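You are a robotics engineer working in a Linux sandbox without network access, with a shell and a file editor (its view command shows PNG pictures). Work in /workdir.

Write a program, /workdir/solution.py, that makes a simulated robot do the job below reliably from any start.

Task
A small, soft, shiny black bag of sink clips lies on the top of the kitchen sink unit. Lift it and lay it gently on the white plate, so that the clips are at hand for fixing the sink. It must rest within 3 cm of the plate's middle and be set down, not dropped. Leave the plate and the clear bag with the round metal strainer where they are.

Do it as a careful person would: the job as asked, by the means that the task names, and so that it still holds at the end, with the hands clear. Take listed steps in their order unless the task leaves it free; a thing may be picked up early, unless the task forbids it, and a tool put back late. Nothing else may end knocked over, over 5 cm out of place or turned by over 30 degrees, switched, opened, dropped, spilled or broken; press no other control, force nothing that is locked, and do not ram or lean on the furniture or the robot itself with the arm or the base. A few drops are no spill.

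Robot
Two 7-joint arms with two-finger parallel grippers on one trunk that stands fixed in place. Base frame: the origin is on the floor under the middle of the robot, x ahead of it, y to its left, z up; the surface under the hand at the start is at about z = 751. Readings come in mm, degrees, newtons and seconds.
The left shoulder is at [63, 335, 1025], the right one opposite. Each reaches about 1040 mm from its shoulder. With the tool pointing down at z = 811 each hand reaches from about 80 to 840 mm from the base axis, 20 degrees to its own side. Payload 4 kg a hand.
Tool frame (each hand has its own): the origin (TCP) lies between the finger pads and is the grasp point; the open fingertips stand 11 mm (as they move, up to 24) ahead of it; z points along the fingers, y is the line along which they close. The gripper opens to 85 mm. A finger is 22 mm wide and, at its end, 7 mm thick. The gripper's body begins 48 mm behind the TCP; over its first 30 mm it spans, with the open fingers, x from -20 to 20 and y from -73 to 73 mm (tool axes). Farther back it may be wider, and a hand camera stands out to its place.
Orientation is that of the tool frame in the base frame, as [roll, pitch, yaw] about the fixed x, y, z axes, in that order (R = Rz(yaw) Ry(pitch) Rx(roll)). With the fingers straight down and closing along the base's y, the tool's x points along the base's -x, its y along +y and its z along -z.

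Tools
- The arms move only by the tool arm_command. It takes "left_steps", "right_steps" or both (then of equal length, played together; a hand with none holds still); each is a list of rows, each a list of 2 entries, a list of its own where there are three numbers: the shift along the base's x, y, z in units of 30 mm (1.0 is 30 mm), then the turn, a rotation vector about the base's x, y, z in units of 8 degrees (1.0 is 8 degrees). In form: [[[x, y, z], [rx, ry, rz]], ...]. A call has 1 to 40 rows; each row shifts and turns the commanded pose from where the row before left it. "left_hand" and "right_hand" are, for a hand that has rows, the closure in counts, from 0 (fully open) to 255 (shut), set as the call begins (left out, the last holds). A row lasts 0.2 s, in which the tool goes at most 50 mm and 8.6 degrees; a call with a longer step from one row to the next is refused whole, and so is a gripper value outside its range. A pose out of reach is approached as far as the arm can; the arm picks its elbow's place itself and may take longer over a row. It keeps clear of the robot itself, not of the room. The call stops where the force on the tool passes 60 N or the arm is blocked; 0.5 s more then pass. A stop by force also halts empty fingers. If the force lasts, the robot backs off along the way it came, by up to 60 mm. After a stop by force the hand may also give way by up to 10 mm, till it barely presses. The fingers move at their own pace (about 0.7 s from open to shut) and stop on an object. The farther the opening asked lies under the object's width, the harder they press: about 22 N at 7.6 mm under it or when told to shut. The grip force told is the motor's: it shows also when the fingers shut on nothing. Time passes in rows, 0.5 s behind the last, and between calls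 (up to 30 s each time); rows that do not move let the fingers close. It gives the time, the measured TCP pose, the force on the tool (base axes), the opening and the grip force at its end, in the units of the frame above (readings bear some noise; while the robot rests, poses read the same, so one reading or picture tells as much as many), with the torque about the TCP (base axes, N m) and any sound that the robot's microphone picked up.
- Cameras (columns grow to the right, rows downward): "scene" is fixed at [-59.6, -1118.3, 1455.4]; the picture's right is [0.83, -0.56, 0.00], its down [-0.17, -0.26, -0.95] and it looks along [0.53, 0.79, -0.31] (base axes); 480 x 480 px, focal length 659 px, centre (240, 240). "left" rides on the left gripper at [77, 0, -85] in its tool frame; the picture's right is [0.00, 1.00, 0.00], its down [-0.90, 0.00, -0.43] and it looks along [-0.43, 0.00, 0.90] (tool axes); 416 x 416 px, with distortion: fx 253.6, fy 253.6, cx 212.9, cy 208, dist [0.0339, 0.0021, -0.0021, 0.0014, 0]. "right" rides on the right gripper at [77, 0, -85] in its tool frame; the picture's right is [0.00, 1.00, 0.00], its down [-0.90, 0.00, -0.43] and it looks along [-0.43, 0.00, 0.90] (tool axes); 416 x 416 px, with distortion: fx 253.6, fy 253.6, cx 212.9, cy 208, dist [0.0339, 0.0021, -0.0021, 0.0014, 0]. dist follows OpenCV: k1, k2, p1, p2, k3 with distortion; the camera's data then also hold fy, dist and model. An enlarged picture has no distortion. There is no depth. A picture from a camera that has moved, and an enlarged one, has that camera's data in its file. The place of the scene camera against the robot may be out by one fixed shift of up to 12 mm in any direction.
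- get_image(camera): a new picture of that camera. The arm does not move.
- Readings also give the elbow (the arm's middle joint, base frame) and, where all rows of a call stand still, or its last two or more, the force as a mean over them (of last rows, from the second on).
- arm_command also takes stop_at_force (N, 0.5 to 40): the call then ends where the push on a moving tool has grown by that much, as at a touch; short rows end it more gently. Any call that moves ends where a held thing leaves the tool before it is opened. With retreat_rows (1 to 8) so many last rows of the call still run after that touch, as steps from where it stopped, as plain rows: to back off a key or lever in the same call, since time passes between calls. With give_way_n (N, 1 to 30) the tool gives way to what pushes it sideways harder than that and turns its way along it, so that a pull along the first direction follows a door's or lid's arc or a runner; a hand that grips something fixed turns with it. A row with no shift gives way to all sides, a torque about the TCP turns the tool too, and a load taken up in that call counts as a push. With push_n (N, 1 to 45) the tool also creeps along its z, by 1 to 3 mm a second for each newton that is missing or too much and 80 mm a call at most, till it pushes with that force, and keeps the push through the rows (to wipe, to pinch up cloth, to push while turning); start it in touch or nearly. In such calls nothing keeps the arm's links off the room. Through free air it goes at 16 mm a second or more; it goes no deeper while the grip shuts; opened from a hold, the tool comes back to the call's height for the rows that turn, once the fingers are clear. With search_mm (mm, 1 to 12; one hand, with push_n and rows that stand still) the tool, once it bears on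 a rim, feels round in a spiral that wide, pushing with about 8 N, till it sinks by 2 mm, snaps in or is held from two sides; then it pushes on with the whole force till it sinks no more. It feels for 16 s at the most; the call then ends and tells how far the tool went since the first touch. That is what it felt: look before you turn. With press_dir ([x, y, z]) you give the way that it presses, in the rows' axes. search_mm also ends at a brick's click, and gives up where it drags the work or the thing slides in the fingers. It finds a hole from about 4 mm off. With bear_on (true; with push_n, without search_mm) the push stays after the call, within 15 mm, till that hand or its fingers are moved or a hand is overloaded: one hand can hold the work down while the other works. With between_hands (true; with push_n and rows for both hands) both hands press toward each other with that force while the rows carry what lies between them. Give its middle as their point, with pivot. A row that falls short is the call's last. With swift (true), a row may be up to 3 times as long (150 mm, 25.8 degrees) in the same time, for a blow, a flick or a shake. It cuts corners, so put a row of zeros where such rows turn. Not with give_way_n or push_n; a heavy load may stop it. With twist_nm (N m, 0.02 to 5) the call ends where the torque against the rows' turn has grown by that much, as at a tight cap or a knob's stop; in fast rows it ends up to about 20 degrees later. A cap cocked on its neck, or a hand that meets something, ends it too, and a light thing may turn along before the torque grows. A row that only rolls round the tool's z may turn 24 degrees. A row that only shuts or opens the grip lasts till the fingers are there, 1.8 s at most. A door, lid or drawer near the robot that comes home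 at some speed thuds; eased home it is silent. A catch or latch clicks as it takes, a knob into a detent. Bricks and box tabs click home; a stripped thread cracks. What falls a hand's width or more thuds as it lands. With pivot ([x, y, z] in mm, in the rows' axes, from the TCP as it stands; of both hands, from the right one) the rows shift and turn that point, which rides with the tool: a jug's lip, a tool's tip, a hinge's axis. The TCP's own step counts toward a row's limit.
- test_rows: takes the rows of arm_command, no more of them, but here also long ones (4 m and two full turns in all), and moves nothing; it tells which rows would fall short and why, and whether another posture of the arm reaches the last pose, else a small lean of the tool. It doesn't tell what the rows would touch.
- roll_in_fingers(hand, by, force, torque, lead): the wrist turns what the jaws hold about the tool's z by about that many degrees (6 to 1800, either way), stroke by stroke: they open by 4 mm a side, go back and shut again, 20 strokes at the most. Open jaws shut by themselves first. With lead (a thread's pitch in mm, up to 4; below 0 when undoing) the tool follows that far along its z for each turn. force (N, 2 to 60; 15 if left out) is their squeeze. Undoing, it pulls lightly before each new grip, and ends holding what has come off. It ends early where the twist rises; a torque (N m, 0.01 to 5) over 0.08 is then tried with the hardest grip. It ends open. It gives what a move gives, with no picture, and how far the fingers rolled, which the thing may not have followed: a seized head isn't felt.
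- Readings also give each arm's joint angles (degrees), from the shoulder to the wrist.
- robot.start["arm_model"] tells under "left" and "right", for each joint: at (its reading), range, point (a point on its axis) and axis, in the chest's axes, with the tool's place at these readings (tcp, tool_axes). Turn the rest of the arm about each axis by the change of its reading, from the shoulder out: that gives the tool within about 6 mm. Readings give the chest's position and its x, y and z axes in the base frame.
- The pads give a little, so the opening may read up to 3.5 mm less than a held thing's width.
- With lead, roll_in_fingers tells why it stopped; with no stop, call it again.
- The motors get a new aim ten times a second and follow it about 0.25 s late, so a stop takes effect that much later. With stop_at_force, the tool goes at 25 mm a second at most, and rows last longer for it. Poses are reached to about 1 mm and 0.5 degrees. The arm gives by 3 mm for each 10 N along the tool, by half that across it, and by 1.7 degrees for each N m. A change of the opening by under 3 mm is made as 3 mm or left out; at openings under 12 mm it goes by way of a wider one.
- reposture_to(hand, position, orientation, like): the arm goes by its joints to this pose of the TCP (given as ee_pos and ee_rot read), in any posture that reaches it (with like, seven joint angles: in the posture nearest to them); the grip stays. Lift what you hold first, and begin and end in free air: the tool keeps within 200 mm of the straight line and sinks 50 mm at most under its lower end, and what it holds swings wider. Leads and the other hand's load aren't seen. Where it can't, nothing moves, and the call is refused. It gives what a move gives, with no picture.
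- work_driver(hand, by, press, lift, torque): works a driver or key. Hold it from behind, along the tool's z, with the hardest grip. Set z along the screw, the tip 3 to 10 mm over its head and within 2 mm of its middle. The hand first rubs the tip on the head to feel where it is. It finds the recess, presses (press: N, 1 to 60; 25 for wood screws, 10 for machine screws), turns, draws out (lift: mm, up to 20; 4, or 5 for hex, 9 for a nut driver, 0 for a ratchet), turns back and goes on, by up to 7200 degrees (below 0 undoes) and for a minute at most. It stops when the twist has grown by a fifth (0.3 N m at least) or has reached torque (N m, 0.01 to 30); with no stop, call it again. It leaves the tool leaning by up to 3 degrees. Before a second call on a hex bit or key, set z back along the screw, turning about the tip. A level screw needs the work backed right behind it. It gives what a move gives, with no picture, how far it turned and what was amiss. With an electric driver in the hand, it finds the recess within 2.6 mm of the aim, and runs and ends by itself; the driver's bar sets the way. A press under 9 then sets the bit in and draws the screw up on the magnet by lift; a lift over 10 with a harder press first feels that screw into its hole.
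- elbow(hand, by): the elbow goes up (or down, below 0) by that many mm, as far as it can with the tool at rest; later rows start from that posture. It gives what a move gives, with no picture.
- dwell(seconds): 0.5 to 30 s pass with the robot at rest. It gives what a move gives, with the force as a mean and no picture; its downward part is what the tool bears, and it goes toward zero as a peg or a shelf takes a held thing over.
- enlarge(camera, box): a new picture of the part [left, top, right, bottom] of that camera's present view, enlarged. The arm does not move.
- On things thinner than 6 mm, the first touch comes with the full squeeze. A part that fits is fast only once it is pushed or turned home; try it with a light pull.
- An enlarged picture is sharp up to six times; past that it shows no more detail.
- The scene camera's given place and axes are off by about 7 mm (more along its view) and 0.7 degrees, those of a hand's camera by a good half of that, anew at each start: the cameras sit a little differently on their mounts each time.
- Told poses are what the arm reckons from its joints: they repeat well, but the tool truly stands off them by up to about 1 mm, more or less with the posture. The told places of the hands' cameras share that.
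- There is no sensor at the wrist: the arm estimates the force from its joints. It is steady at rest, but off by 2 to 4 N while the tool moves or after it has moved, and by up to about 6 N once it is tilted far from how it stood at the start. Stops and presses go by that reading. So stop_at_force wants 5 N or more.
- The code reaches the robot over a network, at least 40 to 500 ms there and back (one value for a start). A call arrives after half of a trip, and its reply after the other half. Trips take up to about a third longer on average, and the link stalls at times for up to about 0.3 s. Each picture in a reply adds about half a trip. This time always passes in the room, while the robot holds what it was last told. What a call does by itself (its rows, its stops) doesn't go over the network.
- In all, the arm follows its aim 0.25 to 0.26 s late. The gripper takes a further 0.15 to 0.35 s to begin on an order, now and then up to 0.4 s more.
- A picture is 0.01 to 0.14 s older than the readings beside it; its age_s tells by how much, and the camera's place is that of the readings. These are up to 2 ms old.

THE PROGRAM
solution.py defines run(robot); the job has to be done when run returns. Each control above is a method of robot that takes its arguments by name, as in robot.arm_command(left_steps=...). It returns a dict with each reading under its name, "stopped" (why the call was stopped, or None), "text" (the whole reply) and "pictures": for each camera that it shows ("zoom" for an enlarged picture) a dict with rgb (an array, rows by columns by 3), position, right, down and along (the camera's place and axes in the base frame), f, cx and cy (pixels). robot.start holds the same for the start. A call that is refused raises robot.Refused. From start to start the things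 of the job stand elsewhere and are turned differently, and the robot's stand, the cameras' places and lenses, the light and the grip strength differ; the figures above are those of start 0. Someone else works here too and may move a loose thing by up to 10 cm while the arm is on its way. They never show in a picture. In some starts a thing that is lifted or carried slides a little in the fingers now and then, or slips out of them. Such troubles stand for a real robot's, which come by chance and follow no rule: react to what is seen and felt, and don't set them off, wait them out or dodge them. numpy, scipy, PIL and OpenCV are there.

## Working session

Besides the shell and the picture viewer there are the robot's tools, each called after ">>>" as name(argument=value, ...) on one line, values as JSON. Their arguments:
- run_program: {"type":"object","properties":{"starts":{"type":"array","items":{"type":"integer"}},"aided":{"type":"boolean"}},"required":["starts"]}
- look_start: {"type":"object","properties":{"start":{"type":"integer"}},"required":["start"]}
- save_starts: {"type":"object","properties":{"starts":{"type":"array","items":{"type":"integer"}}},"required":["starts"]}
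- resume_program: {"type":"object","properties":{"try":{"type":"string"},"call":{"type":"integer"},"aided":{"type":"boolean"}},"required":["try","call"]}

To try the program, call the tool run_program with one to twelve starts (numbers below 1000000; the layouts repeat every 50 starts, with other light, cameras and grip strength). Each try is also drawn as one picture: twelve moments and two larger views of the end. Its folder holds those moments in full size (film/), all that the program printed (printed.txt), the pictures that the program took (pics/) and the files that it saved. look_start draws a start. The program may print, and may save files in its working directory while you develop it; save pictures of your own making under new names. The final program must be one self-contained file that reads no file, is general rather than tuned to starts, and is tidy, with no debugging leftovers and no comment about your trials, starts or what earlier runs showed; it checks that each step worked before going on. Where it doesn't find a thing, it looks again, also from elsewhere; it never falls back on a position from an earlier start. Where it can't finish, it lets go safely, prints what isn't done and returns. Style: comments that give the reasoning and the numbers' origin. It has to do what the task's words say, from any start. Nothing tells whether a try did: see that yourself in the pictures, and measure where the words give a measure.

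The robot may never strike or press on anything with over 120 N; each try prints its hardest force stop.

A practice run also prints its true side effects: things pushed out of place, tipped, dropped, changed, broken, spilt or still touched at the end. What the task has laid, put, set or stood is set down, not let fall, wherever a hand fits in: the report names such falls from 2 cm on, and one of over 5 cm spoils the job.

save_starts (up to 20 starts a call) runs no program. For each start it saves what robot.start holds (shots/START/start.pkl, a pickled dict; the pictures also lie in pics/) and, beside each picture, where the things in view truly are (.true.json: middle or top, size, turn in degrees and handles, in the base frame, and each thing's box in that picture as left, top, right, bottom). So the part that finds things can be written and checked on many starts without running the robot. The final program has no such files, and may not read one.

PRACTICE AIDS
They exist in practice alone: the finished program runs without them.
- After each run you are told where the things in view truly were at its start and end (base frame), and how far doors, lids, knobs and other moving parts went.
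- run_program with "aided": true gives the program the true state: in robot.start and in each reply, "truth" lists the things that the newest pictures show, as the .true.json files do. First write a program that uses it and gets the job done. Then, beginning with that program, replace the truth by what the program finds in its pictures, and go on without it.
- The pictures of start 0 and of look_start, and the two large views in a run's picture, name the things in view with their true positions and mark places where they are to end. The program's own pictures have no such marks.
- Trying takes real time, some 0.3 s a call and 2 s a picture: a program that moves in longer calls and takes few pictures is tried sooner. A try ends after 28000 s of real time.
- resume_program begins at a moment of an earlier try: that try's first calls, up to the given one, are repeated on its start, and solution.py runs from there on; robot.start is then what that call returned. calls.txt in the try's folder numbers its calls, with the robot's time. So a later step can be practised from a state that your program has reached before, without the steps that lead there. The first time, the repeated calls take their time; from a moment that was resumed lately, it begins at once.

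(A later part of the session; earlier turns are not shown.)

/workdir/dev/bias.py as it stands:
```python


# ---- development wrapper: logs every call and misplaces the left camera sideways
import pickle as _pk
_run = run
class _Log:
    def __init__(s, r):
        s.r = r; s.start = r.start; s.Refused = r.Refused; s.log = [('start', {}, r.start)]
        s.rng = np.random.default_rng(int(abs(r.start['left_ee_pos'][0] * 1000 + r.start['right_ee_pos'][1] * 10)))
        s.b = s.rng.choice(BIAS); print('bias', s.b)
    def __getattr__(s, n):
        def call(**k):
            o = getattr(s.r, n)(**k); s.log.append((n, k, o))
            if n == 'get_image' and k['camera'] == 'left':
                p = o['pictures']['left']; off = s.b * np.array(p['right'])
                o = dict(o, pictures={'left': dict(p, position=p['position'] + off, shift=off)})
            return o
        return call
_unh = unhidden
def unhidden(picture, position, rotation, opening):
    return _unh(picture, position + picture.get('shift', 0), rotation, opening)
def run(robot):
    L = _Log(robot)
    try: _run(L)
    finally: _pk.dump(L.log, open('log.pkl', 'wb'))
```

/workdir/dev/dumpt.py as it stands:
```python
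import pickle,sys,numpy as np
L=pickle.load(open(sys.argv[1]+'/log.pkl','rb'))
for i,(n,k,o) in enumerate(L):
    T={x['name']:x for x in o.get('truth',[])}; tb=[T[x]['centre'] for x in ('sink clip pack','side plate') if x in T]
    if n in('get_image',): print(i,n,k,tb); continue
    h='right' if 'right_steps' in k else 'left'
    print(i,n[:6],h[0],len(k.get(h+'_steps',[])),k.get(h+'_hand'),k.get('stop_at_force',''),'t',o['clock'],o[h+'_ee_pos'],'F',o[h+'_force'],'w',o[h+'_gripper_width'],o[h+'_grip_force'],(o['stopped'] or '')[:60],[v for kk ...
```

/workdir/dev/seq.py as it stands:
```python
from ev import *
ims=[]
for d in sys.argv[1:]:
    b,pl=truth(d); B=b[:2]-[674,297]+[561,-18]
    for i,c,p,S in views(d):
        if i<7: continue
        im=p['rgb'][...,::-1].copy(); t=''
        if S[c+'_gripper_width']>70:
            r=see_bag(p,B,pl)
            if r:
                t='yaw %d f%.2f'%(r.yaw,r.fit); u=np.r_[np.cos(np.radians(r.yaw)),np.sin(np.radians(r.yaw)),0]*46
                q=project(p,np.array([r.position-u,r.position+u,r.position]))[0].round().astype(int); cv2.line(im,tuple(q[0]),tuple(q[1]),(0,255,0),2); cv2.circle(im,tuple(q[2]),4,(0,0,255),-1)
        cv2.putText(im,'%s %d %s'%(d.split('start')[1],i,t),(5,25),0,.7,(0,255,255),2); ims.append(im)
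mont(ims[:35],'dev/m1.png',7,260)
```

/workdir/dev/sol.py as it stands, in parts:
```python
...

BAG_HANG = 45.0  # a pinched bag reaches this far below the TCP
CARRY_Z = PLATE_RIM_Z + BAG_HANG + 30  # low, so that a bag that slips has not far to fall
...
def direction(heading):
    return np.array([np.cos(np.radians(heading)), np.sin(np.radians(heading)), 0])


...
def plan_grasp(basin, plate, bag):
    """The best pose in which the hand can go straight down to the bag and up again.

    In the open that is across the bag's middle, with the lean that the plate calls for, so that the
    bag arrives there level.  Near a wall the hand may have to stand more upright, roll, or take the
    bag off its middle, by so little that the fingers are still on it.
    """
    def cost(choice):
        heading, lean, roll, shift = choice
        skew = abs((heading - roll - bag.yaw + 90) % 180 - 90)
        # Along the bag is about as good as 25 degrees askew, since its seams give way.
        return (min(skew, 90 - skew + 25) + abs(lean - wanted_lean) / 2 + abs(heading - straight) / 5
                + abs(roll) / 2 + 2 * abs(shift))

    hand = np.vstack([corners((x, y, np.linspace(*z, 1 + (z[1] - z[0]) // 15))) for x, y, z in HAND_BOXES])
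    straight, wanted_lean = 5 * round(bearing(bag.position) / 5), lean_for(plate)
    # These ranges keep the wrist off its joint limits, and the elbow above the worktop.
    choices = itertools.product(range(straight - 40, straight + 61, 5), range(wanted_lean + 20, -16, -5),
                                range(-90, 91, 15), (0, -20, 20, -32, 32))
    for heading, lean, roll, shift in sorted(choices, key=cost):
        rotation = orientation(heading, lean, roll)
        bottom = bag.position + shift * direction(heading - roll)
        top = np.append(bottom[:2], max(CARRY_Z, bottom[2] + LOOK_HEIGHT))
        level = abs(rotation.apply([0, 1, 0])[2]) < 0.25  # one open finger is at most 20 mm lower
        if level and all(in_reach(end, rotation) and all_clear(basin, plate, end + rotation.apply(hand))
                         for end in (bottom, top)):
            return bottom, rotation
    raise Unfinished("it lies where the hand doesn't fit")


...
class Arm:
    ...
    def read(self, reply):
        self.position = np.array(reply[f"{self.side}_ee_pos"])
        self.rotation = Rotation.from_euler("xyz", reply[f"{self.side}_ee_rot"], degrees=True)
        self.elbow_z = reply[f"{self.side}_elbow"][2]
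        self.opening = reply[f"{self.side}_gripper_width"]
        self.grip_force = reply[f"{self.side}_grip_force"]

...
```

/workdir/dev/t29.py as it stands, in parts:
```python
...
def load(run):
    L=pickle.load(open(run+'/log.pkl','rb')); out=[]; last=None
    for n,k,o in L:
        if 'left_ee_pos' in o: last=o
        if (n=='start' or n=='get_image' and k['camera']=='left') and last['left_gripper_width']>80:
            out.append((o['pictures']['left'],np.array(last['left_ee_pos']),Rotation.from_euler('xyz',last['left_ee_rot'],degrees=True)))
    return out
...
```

```bash
cd /workdir && cat > dev/t33.py <<'E'
import pickle,glob,sys,numpy as np
from scipy.spatial.transform import Rotation
rows=[]
def bag(o): return np.array({x['name']:x for x in o.get('truth',[])}['sink clip pack']['centre'])
for f in sorted(glob.glob('runs/0[123]*/log.pkl')):
    if int(f.split('/')[1][:3])<int(sys.argv[1]): continue
    L=pickle.load(open(f,'rb'))
    if 'truth' not in L[0][2]: continue
    n_=0
    for i,(n,k,o) in enumerate(L):
        if k.get('stop_at_force')==10:
            n_+=1
            if n_>1: break
            R=Rotation.from_euler('xyz',o['left_ee_rot'],degrees=True); y=R.apply([0,1,0]); x=np.cross(y,[0,0,1])
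            d=np.array(L[i-1][2]['left_ee_pos'])-bag(L[i-1][2]); h=bag(L[i+2][2])-L[i+2][2]['left_ee_pos']
            end=None
            for j in range(i+1,len(L)):
                if L[j][1].get('left_hand')==0:
                    if L[j-1][1].get('stop_at_force') and j+1<len(L):
                        R=Rotation.from_euler('xyz',L[j][2]['left_ee_rot'],degrees=True); y2=R.apply([0,1,0]); x2=np.cross(y2,[0,0,1])
                        e=bag(L[j+1][2])-L[j][2]['left_ee_pos']; end=(e@x2,e@y2,bag(L[j+1][2])[2],L[j-1][2]['left_ee_pos'][2])
                    break
            rows.append((d@y,'%s across %5.1f along %5.1f dF %4.1f held %5.1f %5.1f %5.1f grip %4.1f'%(f.split('/')[1],d@y,d@x,o['left_force'][2]-L[i-1][2]['left_force'][2],h@x,h@y,h[2],L[i+2][2].get('left_grip_force',0))+(' laid %5.1f %5.1f z %.0f touch %.0f'%end if end else '')))
for r in sorted(rows): print(r[1])
E
python dev/t33.py 13 | awk 'NR<=12 || NR%6==0 || NR>88'; python dev/dumpt.py runs/023_start1204 | cut -c1-180 | sed -n '20,80p'; python dev/seq.py runs/023_start1204 runs/023_start1200
```

```text
021_start1207 across -12.3 along   3.7 dF  0.9 held  -4.0  -1.9 -11.0 grip  9.9 laid  -2.3  -0.6 z 948 touch 971
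021_start1206 across -10.9 along   2.7 dF -2.2 held  -4.1  -0.3 -10.8 grip  8.9 laid  -2.0   0.5 z 948 touch 967
017_start908 across -10.8 along  -2.4 dF  0.0 held  -2.1  -1.4 -10.8 grip 10.6
016_start802 across  -9.3 along  -2.5 dF  0.1 held  -2.7  -0.4 -12.1 grip  9.2
017_start904 across  -9.2 along  -5.4 dF  1.2 held  -2.4  -0.1 -13.3 grip  9.1
017_start901 across  -8.6 along  -6.1 dF  2.6 held  -0.6  -1.3 -12.9 grip  9.1
013_start600 across  -8.3 along   0.2 dF  0.2 held  -4.4  -0.6 -12.1 grip  9.1 laid  -2.4  -4.3 z 947 touch 968
013_start601 across  -7.4 along   0.5 dF  0.3 held  -4.3  -1.5 -13.3 grip  9.1 laid  -1.3  -4.6 z 948 touch 972
015_start750 across  -6.9 along  -3.2 dF -1.2 held  -2.4  -1.5 -12.2 grip  8.9 laid  -2.7  -1.0 z 948 touch 967
016_start818 across  -6.9 along  -3.8 dF  0.1 held  -2.3  -0.6 -12.4 grip  9.6
023_start908 across  -6.8 along  -1.6 dF  1.4 held  -4.4   1.3 -13.4 grip  9.7 laid  -2.2  -2.1 z 948 touch 970
014_start619 across  -6.8 along  -2.0 dF -0.6 held  -2.0  -1.1 -12.0 grip 10.4 laid   0.4  -1.5 z 949 touch 969
014_start666 across  -5.4 along  -1.3 dF -1.0 held  -3.9  -1.4 -11.6 grip 10.0 laid  -2.1  -2.8 z 949 touch 969
018_start911 across  -4.7 along  -6.4 dF  0.8 held  -0.4  -0.8 -12.0 grip 10.6
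014_start615 across  -3.6 along  -2.3 dF -0.8 held  -3.4  -1.7  -9.5 grip 11.0 laid  -0.7   1.8 z 950 touch 969
014_start612 across  -3.2 along  -3.2 dF -0.4 held  -2.8  -1.6  -9.0 grip  9.0 laid  -2.3  -1.4 z 949 touch 967
015_start756 across  -2.8 along   0.2 dF -0.1 held  -3.0  -1.7  -8.7 grip 11.5 laid  -2.0  -0.1 z 950 touch 968
014_start662 across  -2.1 along  -5.6 dF  0.2 held  -0.4  -1.0  -9.8 grip 12.3 laid   3.0   0.1 z 949 touch 968
019_start1003 across  -1.7 along   6.6 dF  1.3 held  -6.3  -1.5 -11.3 grip  9.9
015_start716 across  -0.6 along   2.8 dF -0.2 held  -6.0  -2.3 -10.6 grip 11.1 laid  -4.5  -2.4 z 949 touch 968
020_start1119 across  -0.2 along   2.6 dF  0.0 held  -6.7  -1.2  -7.2 grip 11.8 laid  -7.2   0.2 z 950 touch 968
020_start712 across   0.4 along  -1.8 dF  1.2 held  -2.3  -0.8 -13.0 grip 10.8 laid  -0.8   1.2 z 949 touch 970
020_start1107 across   1.2 along   3.6 dF -0.1 held  -6.8  -1.3 -11.2 grip 10.9 laid  -8.3  -1.0 z 949 touch 970
019_start1016 across   2.0 along   2.5 dF  0.0 held  -5.6  -0.8 -11.4 grip 10.9
021_start1203 across   2.7 along  19.6 dF  1.2 held -21.2  -1.1  -6.3 grip  7.6 laid -15.2  11.6 z 954 touch 968
015_start718 across   3.4 along   0.4 dF  0.5 held  -6.1  -0.1 -11.2 grip  9.7 laid  -3.7   3.8 z 949 touch 970
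017_start903 across   4.0 along  -3.7 dF  0.5 held  -2.6  -2.9 -12.7 grip 10.3
018_start919 across   4.0 along  -1.9 dF -1.3 held  -2.2  -0.6 -11.6 grip  9.8
014_start655 across   4.1 along   1.8 dF  2.2 held  -4.6  -0.5  -8.9 grip 11.2 laid  -4.9   0.4 z 950 touch 968
016_start811 across   4.8 along  -2.6 dF  1.2 held  -0.0  -2.7  -9.7 grip 11.2 laid  -2.2   6.8 z 951 touch 991
018_start608 across   6.0 along  -2.4 dF  2.6 held   0.2  -0.7 -11.2 grip 12.4
020_start1104 across   6.1 along  -0.4 dF  0.7 held   0.7  -2.8 -14.7 grip  7.5 laid  -1.3   2.7 z 950 touch 972
013_start608 across   6.2 along  -2.1 dF  1.7 held   1.1  -2.4 -12.4 grip 10.0 laid   1.7  20.5 z 955 touch 972
023_start1416 across   6.9 along  -3.3 dF  1.5 held   1.6  -4.8  -9.2 grip 10.3 laid   4.3  11.9 z 951 touch 969
023_start1202 across   9.6 along   3.2 dF  0.3 held  -9.6  -2.6 -10.1 grip  9.6 laid  -7.0   7.2 z 951 touch 970
023_start1204 across   9.7 along   5.0 dF  1.7 held  -6.5  -0.9 -11.8 grip  6.0 laid  -4.4  15.4 z 955 touch 978
023_start608 across  10.9 along   0.8 dF -0.6 held  -8.0   1.2  -9.4 grip 11.5 laid  -7.7   5.9 z 951 touch 969
023_start1200 across  11.3 along   1.8 dF  2.9 held  -7.5  -3.1 -10.8 grip  4.9 laid  -6.0   8.0 z 955 touch 975
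020_start608 across  12.2 along   3.4 dF  5.9 held  -8.1  -3.6  -8.2 grip 14.3 laid  -5.1   8.0 z 959 touch 975
023_start1201 across  12.6 along  -1.8 dF  4.2 held  -3.8  -2.4 -10.8 grip  5.6
021_start1202 across  13.2 along   2.9 dF  3.6 held  -8.4   7.8 -53.6 grip  0.1
023_start1205 across  13.8 along  -4.2 dF  2.0 held   1.0  -4.7 -11.1 grip 11.1 laid   1.0   4.6 z 949 touch 972
021_start1204 across  16.7 along   3.4 dF  7.4 held  -6.5   8.2 -60.6 grip  0.1
021_start1201 across  19.9 along   0.5 dF  3.6 held  -1.6   2.5 -59.8 grip  0.1
021_start1200 across  20.1 along   2.5 dF  3.4 held  -3.9   1.7 -59.0 grip  0.0
021_start1205 across  23.5 along  -4.1 dF  7.5 held  -4.4  -0.0 -62.6 grip  0.1
19 arm_co l 8 175 7 t 41.0 [455.9, -298.5, 978.0] F [-1.9, -2.7, 4.2] w 29.2 15.9 stopped in row 5 (left hand): the force on the tool changed   [[461.0, -303.0, 968.0], [464.0, -30
20 arm_co l 5 0  t 44.3 [455.7, -298.1, 970.5] F [-1.2, -1.8, 2.5] w 85.0 0.2   [[448.0, -308.0, 957.0], [464.0, -300.0, 927.0]]
21 arm_co l 8 0  t 46.5 [455.7, -297.8, 1043.7] F [-0.7, -1.9, 2.5] w 85.0 0.1   [[445.0, -310.0, 955.0], [464.0, -300.0, 927.0]]
22 get_image {'camera': 'left'} [[445.0, -310.0, 955.0], [464.0, -300.0, 927.0]]
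23 get_image {'camera': 'left'} [[445.0, -310.0, 955.0], [464.0, -300.0, 927.0]]
24 arm_co l 11 0 15 t 50.4 [433.2, -313.7, 996.4] F [-1.6, -1.9, 2.3] w 85.0 0.0   [[445.0, -310.0, 955.0], [464.0, -300.0, 927.0]]
25 arm_co l 11 0 10 t 53.2 [435.5, -312.6, 945.9] F [-0.5, -1.2, 8.1] w 85.0 0.2   [[447.0, -307.0, 954.0], [464.0, -300.0, 927.0]]
26 arm_co l 5 140  t 55.5 [435.2, -313.4, 958.6] F [0.0, -1.5, 9.5] w 41.0 16.6   [[439.0, -316.0, 960.0], [464.0, -300.0, 927.0]]
27 arm_co l 6 140  t 57.9 [433.3, -313.9, 1008.7] F [-0.4, -3.0, 0.9] w 38.2 0.4   [[437.0, -322.0, 964.0], [464.0, -300.0, 927.0]]
28 arm_co l 5 175  t 58.5 [433.3, -313.9, 1008.8] F [-0.3, -3.2, 0.9] w 27.3 0.2 stopped in row 1 (left hand): the held thing left the tool;   [[433.0, -322.0, 963.0], [464.0, -300
29 arm_co l 5 210  t 60.3 [433.2, -313.9, 1009.0] F [-0.4, -3.2, 1.3] w 12.9 2.8   [[434.0, -321.0, 965.0], [464.0, -300.0, 927.0]]
30 arm_co l 5 0  t 62.9 [433.2, -313.8, 1009.0] F [-0.2, -3.1, 0.8] w 85.0 0.1   [[425.0, -324.0, 960.0], [464.0, -300.0, 927.0]]
31 arm_co l 3 0  t 64.2 [433.3, -313.1, 1042.6] F [-1.0, -1.9, 0.0] w 85.0 0.0   [[425.0, -324.0, 960.0], [464.0, -300.0, 927.0]]
32 get_image {'camera': 'left'} [[425.0, -324.0, 960.0], [464.0, -300.0, 927.0]]
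33 arm_co l 10 0 15 t 67.4 [415.2, -321.0, 1000.2] F [-0.1, -0.8, 1.4] w 85.0 0.0   [[425.0, -324.0, 960.0], [464.0, -300.0, 927.0]]
34 arm_co l 11 0 10 t 70.2 [414.5, -321.5, 949.5] F [-2.4, -1.8, 6.4] w 85.4 1.2   [[423.0, -325.0, 958.0], [464.0, -300.0, 928.0]]
35 arm_co l 5 140  t 72.0 [416.3, -319.9, 959.4] F [1.6, -1.1, 6.2] w 40.6 16.1   [[419.0, -330.0, 963.0], [464.0, -298.0, 927.0]]
36 arm_co l 6 140  t 73.9 [414.4, -320.8, 1012.6] F [-0.1, -2.9, -1.0] w 39.8 8.9   [[417.0, -331.0, 1013.0], [464.0, -298.0, 927.0]]
37 arm_co l 3 140  t 75.8 [429.5, -263.9, 1010.9] F [-0.1, -0.8, 0.2] w 39.8 8.9   [[435.0, -272.0, 1012.0], [464.0, -298.0, 927.0]]
38 get_image {'camera': 'left'} [[435.0, -272.0, 1012.0], [464.0, -298.0, 927.0]]
39 arm_co l 2 140  t 77.9 [454.5, -298.4, 1012.7] F [1.1, -0.3, -1.6] w 39.8 8.4   [[460.0, -306.0, 1013.0], [464.0, -298.0, 927.0]]
40 arm_co l 15 140 5 t 81.3 [454.3, -298.2, 965.5] F [-0.1, -1.8, 1.8] w 40.2 9.5 stopped in row 14 (left hand): the force on the tool changed  [[460.0, -306.0, 967.0], [464.0, -29
41 arm_co l 5 0  t 83.7 [453.8, -298.8, 961.3] F [-1.9, -1.5, 2.9] w 85.0 0.2   [[445.0, -313.0, 963.0], [464.0, -298.0, 927.0]]
42 arm_co l 9 0  t 86.9 [454.7, -298.6, 1046.3] F [-0.5, -0.7, 1.9] w 85.0 0.1   [[435.0, -318.0, 959.0], [464.0, -298.0, 927.0]]
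43 get_image {'camera': 'left'} [[435.0, -318.0, 959.0], [464.0, -298.0, 927.0]]
44 get_image {'camera': 'left'} [[435.0, -318.0, 959.0], [464.0, -298.0, 927.0]]
45 arm_co l 2 0  t 89.0 [427.4, -322.3, 1041.3] F [-0.5, 0.2, 2.5] w 85.0 0.1   [[435.0, -318.0, 959.0], [464.0, -298.0, 927.0]]
46 get_image {'camera': 'left'} [[435.0, -318.0, 959.0], [464.0, -298.0, 927.0]]
47 arm_co l 9 0 15 t 92.8 [420.1, -318.4, 999.9] F [-1.6, -2.6, 2.0] w 85.0 0.1   [[435.0, -318.0, 960.0], [464.0, -298.0, 927.0]]
48 arm_co l 11 0 10 t 95.6 [420.4, -318.0, 950.1] F [-1.0, 0.3, 10.3] w 85.4 0.4   [[435.0, -319.0, 958.0], [464.0, -298.0, 927.0]]
49 arm_co l 5 140  t 97.6 [420.4, -318.1, 958.5] F [0.1, 0.6, 7.0] w 38.6 11.1   [[427.0, -327.0, 963.0], [464.0, -298.0, 927.0]]
50 arm_co l 6 140  t 99.4 [420.0, -317.7, 1011.4] F [0.3, -2.6, 0.3] w 39.4 3.3   [[432.0, -321.0, 1014.0], [464.0, -298.0, 927.0]]
51 arm_co l 5 175  t 102.3 [420.1, -318.3, 1011.0] F [1.2, -2.3, -0.5] w 29.2 10.4   [[435.0, -320.0, 1015.0], [464.0, -298.0, 927.0]]
52 arm_co l 3 175  t 104.3 [432.1, -259.9, 1010.7] F [-1.0, -0.9, 0.2] w 28.9 9.5   [[447.0, -259.0, 1015.0], [464.0, -298.0, 927.0]]
53 get_image {'camera': 'left'} [[447.0, -259.0, 1014.0], [464.0, -298.0, 927.0]]
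54 arm_co l 2 175  t 106.3 [454.5, -295.7, 1012.5] F [-0.4, -1.2, -2.6] w 28.9 8.8   [[469.0, -295.0, 1016.0], [464.0, -298.0, 927.0]]
55 arm_co l 15 175 5 t 109.9 [454.2, -296.3, 962.6] F [-1.1, -1.1, 1.6] w 28.9 9.5 stopped in row 15 (left hand): the force on the tool changed  [[469.0, -296.0, 967.0], [464.0, -2
56 arm_co l 5 0  t 112.3 [453.8, -296.6, 958.2] F [-1.1, -1.4, 2.1] w 81.5 0.2   [[476.0, -285.0, 968.0], [464.0, -298.0, 927.0]]
57 arm_co l 9 0  t 114.8 [453.7, -296.5, 1046.4] F [-0.3, -1.2, -0.7] w 82.3 0.0   [[475.0, -285.0, 1057.0], [464.0, -298.0, 927.0]]
58 get_image {'camera': 'left'} [[475.0, -285.0, 1057.0], [464.0, -298.0, 927.0]]
59 get_image {'camera': 'left'} [[475.0, -285.0, 1056.0], [464.0, -298.0, 927.0]]
60 arm_co l 3 0  t 117.1 [556.6, -346.5, 1040.3] F [-0.7, -2.4, 1.6] w 82.3 0.0   [[577.0, -335.0, 1052.0], [464.0, -298.0, 927.0]]
61 get_image {'camera': 'left'} [[578.0, -335.0, 1051.0], [464.0, -298.0, 927.0]]
62 arm_co l 3 0  t 118.8 [654.5, -388.7, 1041.0] F [-2.3, -2.5, 0.6] w 82.3 0.0   [[673.0, -375.0, 1052.0], [464.0, -298.0, 927.0]]
63 get_image {'camera': 'left'} [[673.0, -374.0, 1051.0], [464.0, -298.0, 927.0]]
64 arm_co l 4 0  t 120.9 [664.2, -366.7, 1041.9] F [0.0, -1.4, 0.8] w 82.3 0.0   [[674.0, -346.0, 1053.0], [464.0, -298.0, 927.0]]
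65 arm_co l 9 0 15 t 123.3 [663.9, -366.5, 998.2] F [-2.8, -3.5, -0.6] w 82.3 0.1   [[674.0, -346.0, 1009.0], [464.0, -298.0, 927.0]]
66 arm_co l 11 0 10 t 126.9 [663.8, -365.9, 944.1] F [-1.1, -1.4, 2.5] w 82.3 0.1   [[674.0, -346.0, 956.0], [464.0, -298.0, 927.0]]
67 arm_co l 5 140  t 128.6 [663.8, -366.6, 953.7] F [-1.9, -0.8, 1.0] w 40.2 10.4   [[671.0, -360.0, 961.0], [464.0, -298.0, 927.0]]
68 arm_co l 6 140  t 130.9 [663.7, -366.1, 1010.1] F [-2.7, -1.5, -0.7] w 40.2 6.2   [[671.0, -358.0, 1017.0], [464.0, -298.0, 927.0]]
69 arm_co l 11 140  t 133.9 [431.6, -255.7, 1010.0] F [-0.4, -2.8, -0.2] w 40.2 6.4   [[443.0, -253.0, 1016.0], [464.0, -298.0, 927.0]]
70 get_image {'camera': 'left'} [[443.0, -253.0, 1016.0], [464.0, -298.0, 927.0]]
71 arm_co l 2 140  t 135.9 [453.5, -296.4, 1010.8] F [-1.9, -3.1, -1.0] w 40.6 7.5   [[465.0, -294.0, 1017.0], [464.0, -298.0, 927.0]]
72 arm_co l 15 140 5 t 139.4 [453.3, -296.8, 962.2] F [-0.7, -1.1, 1.8] w 39.8 6.8 stopped in row 14 (left hand): the force on the tool changed  [[465.0, -296.0, 969.0], [464.0, -2
73 arm_co l 5 0  t 141.8 [453.3, -296.6, 957.8] F [-0.4, -1.7, 1.5] w 81.5 0.0   [[473.0, -284.0, 969.0], [464.0, -298.0, 927.0]]
74 arm_co l 9 0  t 144.3 [453.5, -296.3, 1047.5] F [-1.6, -1.5, -1.0] w 81.9 0.1   [[472.0, -283.0, 1058.0], [464.0, -298.0, 927.0]]
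75 get_image {'camera': 'left'} [[473.0, -284.0, 1058.0], [464.0, -298.0, 927.0]]
```

View /workdir/dev/m1.png

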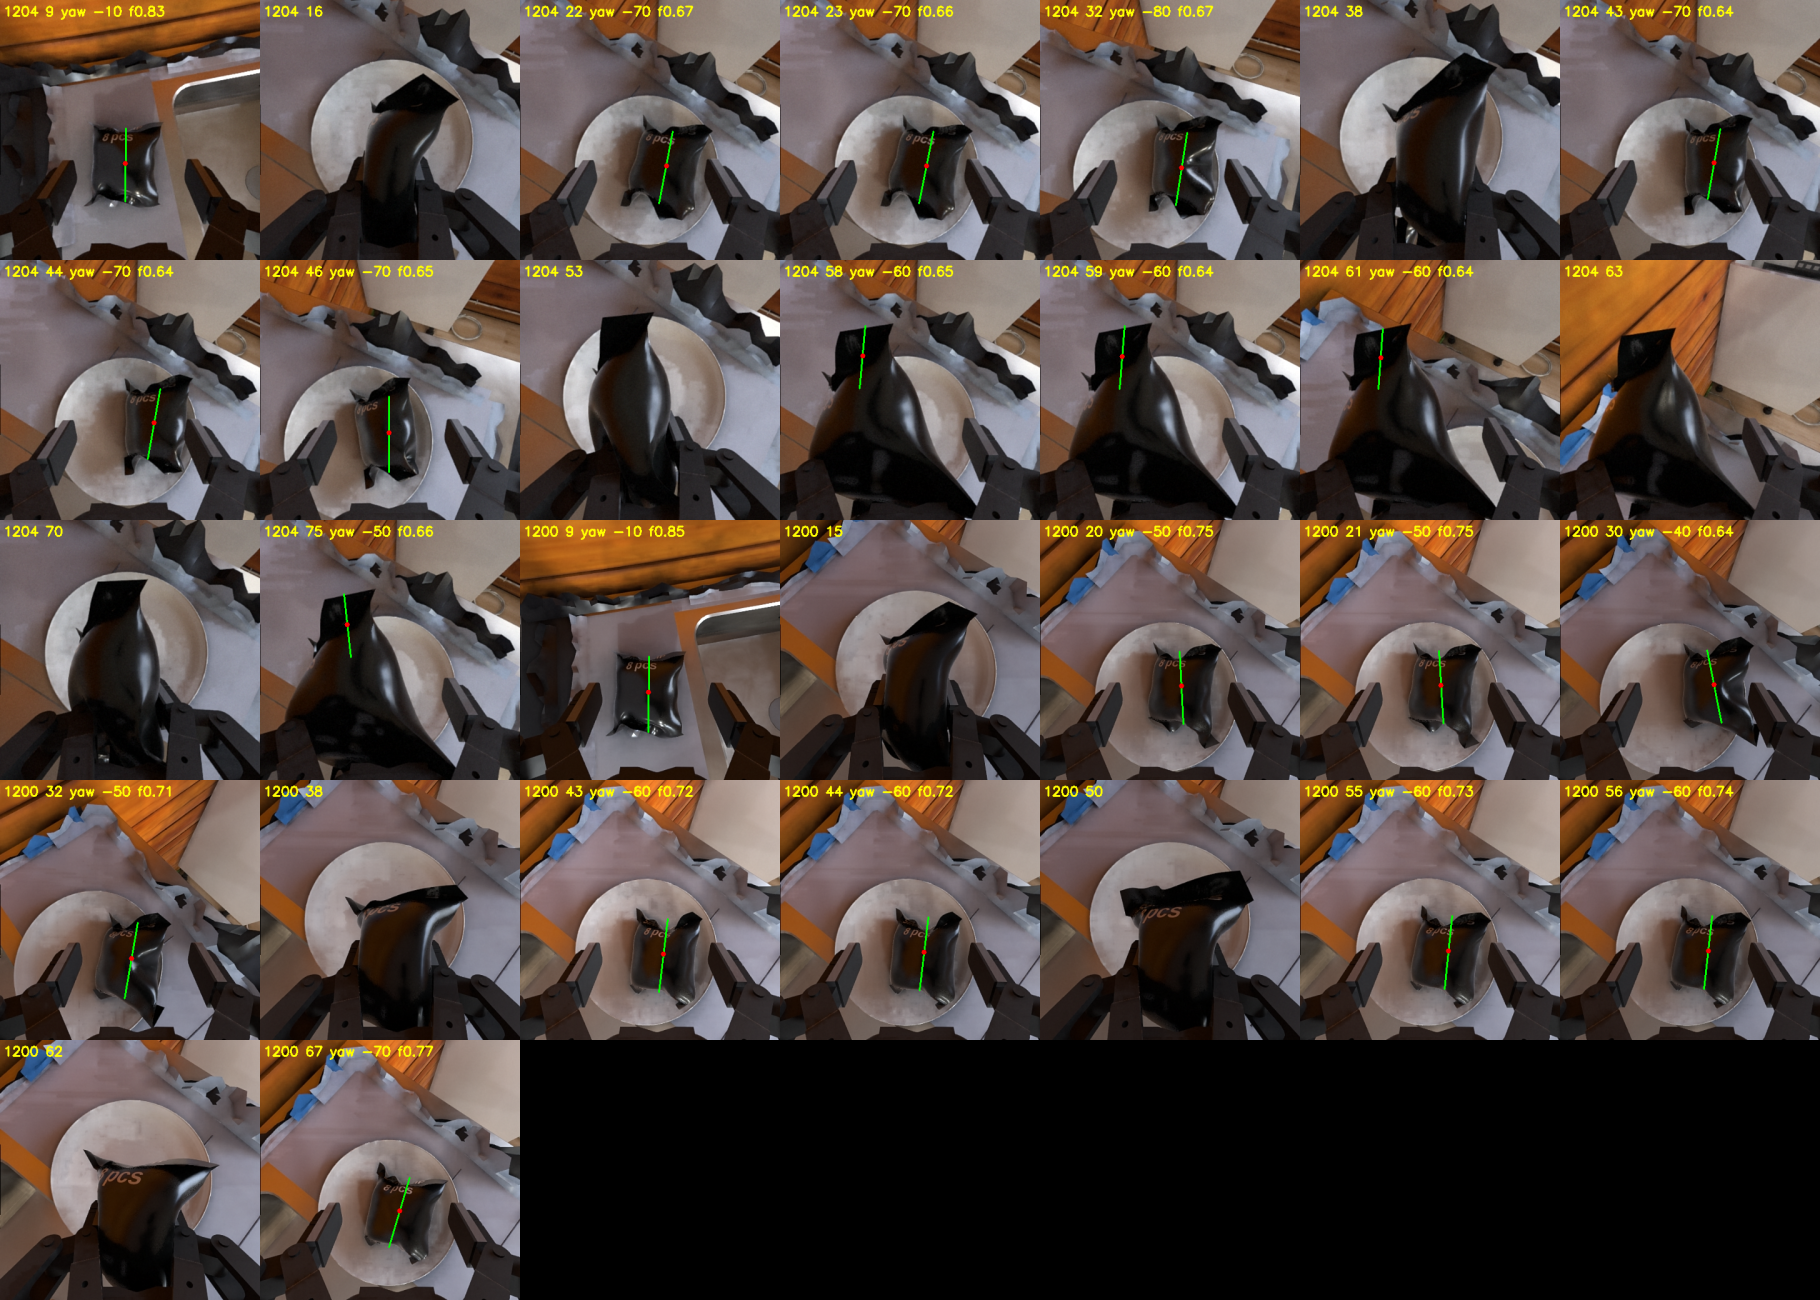

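```bash
cd /workdir && python - <<'E'
s=open('dev/sol.py').read()
old='''        bottom = bag.position + shift * direction(heading - roll)
'''
new='''        bottom = bag.position + shift * direction(heading - roll) + AIM_LEFT * direction(heading - roll + 90)
'''
assert old in s; s=s.replace(old,new)
old='''BAG_HANG = 45.0'''
new='''# The bag is fuller on its left.  A finger that lands there rolls it over, while the slack right side
# gives way, so the hand may come down from 14 mm left of the outline's middle to 4 mm right of it.
AIM_LEFT = (14.0 - 4.0) / 2

BAG_HANG = 45.0'''
assert old in s; s=s.replace(old,new)
open('dev/sol.py','w').write(s)
E
(cat dev/sol.py dev/bias.py; echo "BIAS=[-8,8]") > solution.py; python -c "import solution"
```

```text
(no output)
```

>>> run_program(starts=[608,908,1200,1201,1202,1204,1205,1410,1416,1418,1203,1207], aided=true)

```text
start 608: the program ran to its end; ended at 50 s after 21 calls; force stops 0; side effects: none; picture: runs/024_start608/film.png
truly, at the start (base frame, mm): sink clip pack middle [624.0, 347.0, 947.0]; side plate middle [474.0, -317.0, 927.0], turned -153.0 degrees; strainer kit bag middle [370.0, 370.0, 935.0]; bagged sink strainer middle [370.0, 370.0, 928.0], turned -90.0 degrees
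truly, at the end (base frame, mm): sink clip pack middle [472.0, -326.0, 948.0]; side plate middle [474.0, -317.0, 927.0], turned -153.0 degrees
bias 8
Done: the bag lies 7 mm from the plate's middle.

start 908: the program ran to its end; ended at 43 s after 21 calls; force stops 0; side effects: none; picture: runs/024_start908/film.png
truly, at the start (base frame, mm): sink clip pack middle [624.0, 347.0, 947.0]; side plate middle [474.0, -317.0, 927.0], turned -153.0 degrees; strainer kit bag middle [370.0, 370.0, 935.0]; bagged sink strainer middle [370.0, 370.0, 928.0], turned -90.0 degrees
truly, at the end (base frame, mm): sink clip pack middle [484.0, -312.0, 948.0]; side plate middle [474.0, -317.0, 927.0], turned -153.0 degrees
bias -8
Done: the bag lies 10 mm from the plate's middle.

start 1200: the program ran to its end; ended at 45 s after 21 calls; force stops 0; side effects: none; picture: runs/024_start1200/film.png
truly, at the start (base frame, mm): sink clip pack middle [674.0, 297.0, 947.0]; side plate middle [594.0, -336.0, 927.0], turned -128.0 degrees; strainer kit bag middle [420.0, 320.0, 935.0]; bagged sink strainer middle [420.0, 320.0, 928.0], turned -90.0 degrees
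truly, at the end (base frame, mm): sink clip pack middle [584.0, -345.0, 950.0]; side plate middle [594.0, -336.0, 927.0], turned -128.0 degrees
bias 8
Done: the bag lies 13 mm from the plate's middle.

start 1201: the program ran to its end; ended at 55 s after 21 calls; force stops 0; side effects: none; picture: runs/024_start1201/film.png
truly, at the start (base frame, mm): sink clip pack middle [674.0, 347.0, 947.0]; side plate middle [409.0, -300.0, 927.0], turned 175.0 degrees; strainer kit bag middle [420.0, 370.0, 935.0]; bagged sink strainer middle [420.0, 370.0, 928.0], turned -90.0 degrees
truly, at the end (base frame, mm): sink clip pack middle [395.0, -307.0, 949.0]; side plate middle [409.0, -300.0, 927.0], turned 175.0 degrees
bias 8
Done: the bag lies 14 mm from the plate's middle.

start 1202: the program ran to its end; ended at 42 s after 21 calls; force stops 0; side effects: none; picture: runs/024_start1202/film.png
truly, at the start (base frame, mm): sink clip pack middle [624.0, 297.0, 947.0]; side plate middle [464.0, -355.0, 927.0], turned 165.0 degrees; strainer kit bag middle [370.0, 320.0, 935.0]; bagged sink strainer middle [370.0, 320.0, 928.0], turned -90.0 degrees
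truly, at the end (base frame, mm): sink clip pack middle [465.0, -358.0, 949.0]; side plate middle [464.0, -355.0, 927.0], turned 165.0 degrees
bias 8
Done: the bag lies 6 mm from the plate's middle.

start 1204: the program ran to its end; ended at 43 s after 21 calls; force stops 0; side effects: none; picture: runs/024_start1204/film.png
truly, at the start (base frame, mm): sink clip pack middle [674.0, 347.0, 947.0]; side plate middle [464.0, -300.0, 927.0], turned -176.0 degrees; strainer kit bag middle [420.0, 370.0, 935.0]; bagged sink strainer middle [420.0, 370.0, 928.0], turned -90.0 degrees
truly, at the end (base frame, mm): sink clip pack middle [453.0, -306.0, 951.0]; side plate middle [464.0, -300.0, 927.0], turned -176.0 degrees
bias 8
Done: the bag lies 12 mm from the plate's middle.

start 1205: the program ran to its end; ended at 46 s after 21 calls; force stops 0; side effects: none; picture: runs/024_start1205/film.png
truly, at the start (base frame, mm): sink clip pack middle [674.0, 347.0, 947.0]; side plate middle [665.0, -315.0, 927.0], turned 65.0 degrees; strainer kit bag middle [420.0, 370.0, 935.0]; bagged sink strainer middle [420.0, 370.0, 928.0], turned -90.0 degrees
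truly, at the end (base frame, mm): sink clip pack middle [653.0, -320.0, 949.0]; side plate middle [665.0, -315.0, 927.0], turned 65.0 degrees
bias 8
Done: the bag lies 15 mm from the plate's middle.

start 1410: the program ran to its end; ended at 47 s after 21 calls; force stops 0; side effects: none; picture: runs/024_start1410/film.png
truly, at the start (base frame, mm): sink clip pack middle [624.0, 397.0, 947.0]; side plate middle [354.0, -221.0, 927.0], turned 8.0 degrees; strainer kit bag middle [370.0, 420.0, 935.0]; bagged sink strainer middle [370.0, 420.0, 928.0], turned -90.0 degrees
truly, at the end (base frame, mm): sink clip pack middle [367.0, -223.0, 948.0]; side plate middle [354.0, -221.0, 927.0], turned 8.0 degrees
bias -8
Done: the bag lies 12 mm from the plate's middle.

start 1416: the program ran to its end; ended at 47 s after 21 calls; force stops 0; side effects: none; picture: runs/024_start1416/film.png
truly, at the start (base frame, mm): sink clip pack middle [624.0, 397.0, 947.0]; side plate middle [630.0, -270.0, 927.0], turned 175.0 degrees; strainer kit bag middle [370.0, 420.0, 935.0]; bagged sink strainer middle [370.0, 420.0, 928.0], turned -90.0 degrees
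truly, at the end (base frame, mm): sink clip pack middle [628.0, -274.0, 949.0]; side plate middle [630.0, -270.0, 927.0], turned 175.0 degrees
bias 8
Done: the bag lies 4 mm from the plate's middle.

start 1418: the program ran to its end; ended at 45 s after 21 calls; force stops 0; side effects: none; picture: runs/024_start1418/film.png
truly, at the start (base frame, mm): sink clip pack middle [774.0, 347.0, 947.0]; side plate middle [561.0, -301.0, 927.0], turned 112.0 degrees; strainer kit bag middle [520.0, 370.0, 935.0]; bagged sink strainer middle [520.0, 370.0, 928.0], turned -90.0 degrees
truly, at the end (base frame, mm): sink clip pack middle [570.0, -292.0, 948.0]; side plate middle [561.0, -301.0, 927.0], turned 112.0 degrees
bias -8
Done: the bag lies 16 mm from the plate's middle.

start 1203: the program ran to its end; ended at 48 s after 21 calls; force stops 0; side effects: none; picture: runs/024_start1203/film.png
truly, at the start (base frame, mm): sink clip pack middle [724.0, 347.0, 947.0]; side plate middle [443.0, -272.0, 927.0], turned -87.0 degrees; strainer kit bag middle [470.0, 370.0, 935.0]; bagged sink strainer middle [470.0, 370.0, 928.0], turned -90.0 degrees
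truly, at the end (base frame, mm): sink clip pack middle [453.0, -264.0, 948.0]; side plate middle [443.0, -272.0, 927.0], turned -87.0 degrees
bias -8
Done: the bag lies 15 mm from the plate's middle.

start 1207: the program ran to its end; ended at 42 s after 21 calls; force stops 0; side effects: none; picture: runs/024_start1207/film.png
truly, at the start (base frame, mm): sink clip pack middle [724.0, 347.0, 947.0]; side plate middle [488.0, -311.0, 927.0], turned -180.0 degrees; strainer kit bag middle [470.0, 370.0, 935.0]; bagged sink strainer middle [470.0, 370.0, 928.0], turned -90.0 degrees
truly, at the end (base frame, mm): sink clip pack middle [495.0, -304.0, 948.0]; side plate middle [488.0, -311.0, 927.0], turned -180.0 degrees
bias -8
Done: the bag lies 12 mm from the plate's middle.
```

```bash
cd /workdir && python dev/t33.py 24
```

```text
024_start908 across -12.8 along  -0.8 dF  1.5 held  -2.0  -0.6 -11.6 grip 10.4 laid  -0.3  -1.8 z 948 touch 970
024_start1203 across -12.0 along   1.5 dF -0.2 held  -4.3  -1.0 -12.1 grip 10.5 laid  -2.6  -1.1 z 948 touch 968
024_start1207 across -11.3 along   2.4 dF  1.4 held  -3.8  -2.2 -11.4 grip  9.5 laid  -1.9  -0.7 z 948 touch 971
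024_start1410 across -10.3 along   4.5 dF  1.4 held  -4.6  -0.9  -9.9 grip 10.2 laid  -1.4  -2.4 z 948 touch 970
024_start1418 across -10.2 along   0.8 dF  1.4 held  -2.3  -1.2 -11.4 grip  9.8 laid  -0.3  -3.3 z 948 touch 968
024_start1416 across   2.8 along  -2.9 dF  0.2 held  -1.9  -1.1 -11.3 grip  9.3 laid  -1.4  -1.9 z 949 touch 968
024_start1202 across   3.5 along   1.9 dF  1.0 held  -6.5  -1.1 -12.3 grip 11.0 laid  -6.1  -2.6 z 949 touch 969
024_start608 across   4.8 along   0.6 dF -1.0 held  -5.4  -2.3 -12.1 grip 10.7 laid  -3.1   1.4 z 948 touch 970
024_start1204 across   5.5 along   2.8 dF  0.7 held  -7.3   1.6  -7.6 grip 13.9 laid  -5.9   6.8 z 951 touch 970
024_start1200 across   6.1 along   4.5 dF  0.7 held -10.5   0.5  -9.6 grip 11.8 laid  -8.5   1.9 z 950 touch 970
024_start1201 across   6.7 along  -1.9 dF -0.7 held   1.1  -6.0  -8.4 grip 12.2 laid   3.0   5.0 z 949 touch 972
024_start1205 across   9.1 along  -3.6 dF  1.3 held   0.1  -4.9 -10.0 grip 11.8 laid   1.0   4.9 z 949 touch 971
```

```bash
cd /workdir && grep -n "AIM_LEFT\|tuck_elbow\|camera_error\|MARGIN" dev/sol.py && cp dev/sol.py dev/sol_v4.py && (cat dev/sol.py dev/fault.py; echo "KINDS=['slip','slip','lift','late','plate','plate2','bag']; FRAC=(0.05,1)") > solution.py && python -c "import solution"
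```

```text
49:GROUND_MARGIN = 8.0  # a moving hand strays by up to 6 mm, and it grips 2 mm below the planned pose
50:MARGIN = 14.0  # sideways, the 8 mm by which the basin may be misplaced add to the straying
54:AIM_LEFT = (14.0 - 4.0) / 2
131:    over_plate = np.linalg.norm(points[:, :2] - plate, axis=1) < PLATE_RADIUS + MARGIN
132:    over_basin = np.maximum(abs(x), abs(y)) < BASIN_HALF - MARGIN
134:    return np.all((z > ground + GROUND_MARGIN)
135:                  & (x < BACK_WALL_X - MARGIN) & (y < LEFT_WALL_Y - MARGIN)
136:                  & ((x < CABINET_FRONT_X - MARGIN) | (z < CABINET_UNDERSIDE_Z - MARGIN)))
160:        bottom = bag.position + shift * direction(heading - roll) + AIM_LEFT * direction(heading - roll + 90)
185:def camera_error(picture, position, rotation):
383:        self.camera_error = camera_error(robot.start["pictures"][side], self.position, self.rotation)
394:        picture = dict(picture, position=picture["position"] + self.rotation.apply([0, self.camera_error, 0]))
421:    def tuck_elbow(self):
509:        self.left.tuck_elbow()
```

>>> run_program(starts=[800,818,410,1501,1503,1505,1506,1509,1511,1512,1514,1517], aided=true)

```text
start 800: the program ran to its end; ended at 137 s after 65 calls; force stops 0; side effects: none; picture: runs/025_start800/film.png
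truly, at the start (base frame, mm): sink clip pack middle [674.0, 297.0, 947.0]; side plate middle [594.0, -336.0, 927.0], turned -128.0 degrees; strainer kit bag middle [420.0, 320.0, 935.0]; bagged sink strainer middle [420.0, 320.0, 928.0], turned -90.0 degrees
truly, at the end (base frame, mm): sink clip pack middle [599.0, -333.0, 946.0]; side plate middle [594.0, -336.0, 927.0], turned -128.0 degrees
fault slip 0.79
Looking for the bag again: it is not in the fingers.
Looking for the bag again: it is not in the fingers.
Done: the bag lies 12 mm from the plate's middle.

start 818: the program ran to its end; ended at 60 s after 28 calls; force stops 0; side effects: none; picture: runs/025_start818/film.png
truly, at the start (base frame, mm): sink clip pack middle [774.0, 347.0, 947.0]; side plate middle [561.0, -301.0, 927.0], turned 112.0 degrees; strainer kit bag middle [520.0, 370.0, 935.0]; bagged sink strainer middle [520.0, 370.0, 928.0], turned -90.0 degrees
truly, at the end (base frame, mm): sink clip pack middle [568.0, -301.0, 948.0]; side plate middle [561.0, -301.0, 927.0], turned 112.0 degrees
fault late 0.86
Done: the bag lies 9 mm from the plate's middle.

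start 410: the program ran to its end; ended at 75 s after 37 calls; force stops 0; side effects: none; picture: runs/025_start410/film.png
truly, at the start (base frame, mm): sink clip pack middle [624.0, 397.0, 947.0]; side plate middle [354.0, -221.0, 927.0], turned 8.0 degrees; strainer kit bag middle [370.0, 420.0, 935.0]; bagged sink strainer middle [370.0, 420.0, 928.0], turned -90.0 degrees
truly, at the end (base frame, mm): sink clip pack middle [361.0, -229.0, 951.0]; side plate middle [351.0, -224.0, 927.0], turned 6.0 degrees
fault plate [36. 75.  0.]
The bag lies 62 mm from the plate's middle; taking it again.
Done: the bag lies 12 mm from the plate's middle.

start 1501: the program ran to its end; ended at 67 s after 30 calls; force stops 0; side effects: none; picture: runs/025_start1501/film.png
truly, at the start (base frame, mm): sink clip pack middle [674.0, 347.0, 947.0]; side plate middle [409.0, -300.0, 927.0], turned 175.0 degrees; strainer kit bag middle [420.0, 370.0, 935.0]; bagged sink strainer middle [420.0, 370.0, 928.0], turned -90.0 degrees
truly, at the end (base frame, mm): sink clip pack middle [414.0, -305.0, 950.0]; side plate middle [409.0, -300.0, 927.0], turned 175.0 degrees
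fault bag [  0. -35.   0.]
Looking for the bag again: it is not in the fingers.
Done: the bag lies 4 mm from the plate's middle.

start 1503: the program ran to its end; ended at 79 s after 37 calls; force stops 0; side effects: none; picture: runs/025_start1503/film.png
truly, at the start (base frame, mm): sink clip pack middle [724.0, 347.0, 947.0]; side plate middle [443.0, -272.0, 927.0], turned -87.0 degrees; strainer kit bag middle [470.0, 370.0, 935.0]; bagged sink strainer middle [470.0, 370.0, 928.0], turned -90.0 degrees
truly, at the end (base frame, mm): sink clip pack middle [441.0, -268.0, 949.0]; side plate middle [443.0, -272.0, 927.0], turned -87.0 degrees
fault slip 0.29
Looking for the bag again: it is not in the fingers.
Done: the bag lies 2 mm from the plate's middle.

start 1505: the program ran to its end; ended at 67 s after 35 calls; force stops 0; side effects: none; picture: runs/025_start1505/film.png
truly, at the start (base frame, mm): sink clip pack middle [674.0, 347.0, 947.0]; side plate middle [665.0, -315.0, 927.0], turned 65.0 degrees; strainer kit bag middle [420.0, 370.0, 935.0]; bagged sink strainer middle [420.0, 370.0, 928.0], turned -90.0 degrees
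truly, at the end (base frame, mm): sink clip pack middle [665.0, -318.0, 949.0]; side plate middle [664.0, -312.0, 927.0], turned 69.0 degrees
fault plate [-50. -41.   0.]
The bag lies 58 mm from the plate's middle; taking it again.
Done: the bag lies 5 mm from the plate's middle.

start 1506: the program ran to its end; ended at 168 s after 100 calls; force stops 0; side effects: none; picture: runs/025_start1506/film.png
truly, at the start (base frame, mm): sink clip pack middle [624.0, 297.0, 947.0]; side plate middle [542.0, -335.0, 927.0], turned -58.0 degrees; strainer kit bag middle [370.0, 320.0, 935.0]; bagged sink strainer middle [370.0, 320.0, 928.0], turned -90.0 degrees
truly, at the end (base frame, mm): sink clip pack middle [547.0, -289.0, 949.0]; side plate middle [552.0, -304.0, 927.0], turned -55.0 degrees
fault plate [-85. -22.   0.]
The bag lies 64 mm from the plate's middle; taking it again.
The bag lies 59 mm from the plate's middle; taking it again.
Looking for the bag again: the fingers didn't get round it.
Looking for the bag again: it is not in the fingers.
Done: the bag lies 13 mm from the plate's middle.

start 1509: the program ran to its end; ended at 44 s after 23 calls; force stops 0; side effects: none; picture: runs/025_start1509/film.png
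truly, at the start (base frame, mm): sink clip pack middle [724.0, 347.0, 947.0]; side plate middle [493.0, -303.0, 927.0], turned -155.0 degrees; strainer kit bag middle [470.0, 370.0, 935.0]; bagged sink strainer middle [470.0, 370.0, 928.0], turned -90.0 degrees
truly, at the end (base frame, mm): sink clip pack middle [500.0, -309.0, 949.0]; side plate middle [493.0, -303.0, 927.0], turned -155.0 degrees
fault plate2 [-61. -29.   0.]
Done: the bag lies 6 mm from the plate's middle.

start 1511: the program ran to its end; ended at 69 s after 34 calls; force stops 0; side effects: none; picture: runs/025_start1511/film.png
truly, at the start (base frame, mm): sink clip pack middle [624.0, 347.0, 947.0]; side plate middle [328.0, -288.0, 927.0], turned -57.0 degrees; strainer kit bag middle [370.0, 370.0, 935.0]; bagged sink strainer middle [370.0, 370.0, 928.0], turned -90.0 degrees
truly, at the end (base frame, mm): sink clip pack middle [339.0, -288.0, 949.0]; side plate middle [328.0, -288.0, 927.0], turned -57.0 degrees
fault slip 0.96
Looking for the bag again: it is not in the fingers.
Done: the bag lies 14 mm from the plate's middle.

start 1512: the program ran to its end; ended at 46 s after 23 calls; force stops 0; side effects: none; picture: runs/025_start1512/film.png
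truly, at the start (base frame, mm): sink clip pack middle [674.0, 347.0, 947.0]; side plate middle [626.0, -298.0, 927.0], turned 132.0 degrees; strainer kit bag middle [420.0, 370.0, 935.0]; bagged sink strainer middle [420.0, 370.0, 928.0], turned -90.0 degrees
truly, at the end (base frame, mm): sink clip pack middle [631.0, -299.0, 949.0]; side plate middle [626.0, -298.0, 927.0], turned 132.0 degrees
fault plate2 [-34.  80.   0.]
Done: the bag lies 8 mm from the plate's middle.

start 1514: the program ran to its end; ended at 65 s after 32 calls; force stops 0; side effects: none; picture: runs/025_start1514/film.png
truly, at the start (base frame, mm): sink clip pack middle [624.0, 297.0, 947.0]; side plate middle [579.0, -328.0, 927.0], turned 162.0 degrees; strainer kit bag middle [370.0, 320.0, 935.0]; bagged sink strainer middle [370.0, 320.0, 928.0], turned -90.0 degrees
truly, at the end (base frame, mm): sink clip pack middle [583.0, -337.0, 948.0]; side plate middle [579.0, -328.0, 927.0], turned 162.0 degrees
fault bag [35.  0.  0.]
Looking for the bag again: it is not in the fingers.
Done: the bag lies 8 mm from the plate's middle.

start 1517: the program ran to its end; ended at 131 s after 72 calls; force stops 0; side effects: none; picture: runs/025_start1517/film.png
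truly, at the start (base frame, mm): sink clip pack middle [674.0, 297.0, 947.0]; side plate middle [415.0, -337.0, 927.0], turned -147.0 degrees; strainer kit bag middle [420.0, 320.0, 935.0]; bagged sink strainer middle [420.0, 320.0, 928.0], turned -90.0 degrees
truly, at the end (base frame, mm): sink clip pack middle [410.0, -325.0, 955.0]; side plate middle [415.0, -337.0, 927.0], turned -147.0 degrees
fault bag [ 0. 35.  0.]
Looking for the bag again: it is not in the fingers.
The bag lies 21 mm from the plate's middle; taking it again.
The bag lies 36 mm from the plate's middle; taking it again.
Done: the bag lies 11 mm from the plate's middle.
```

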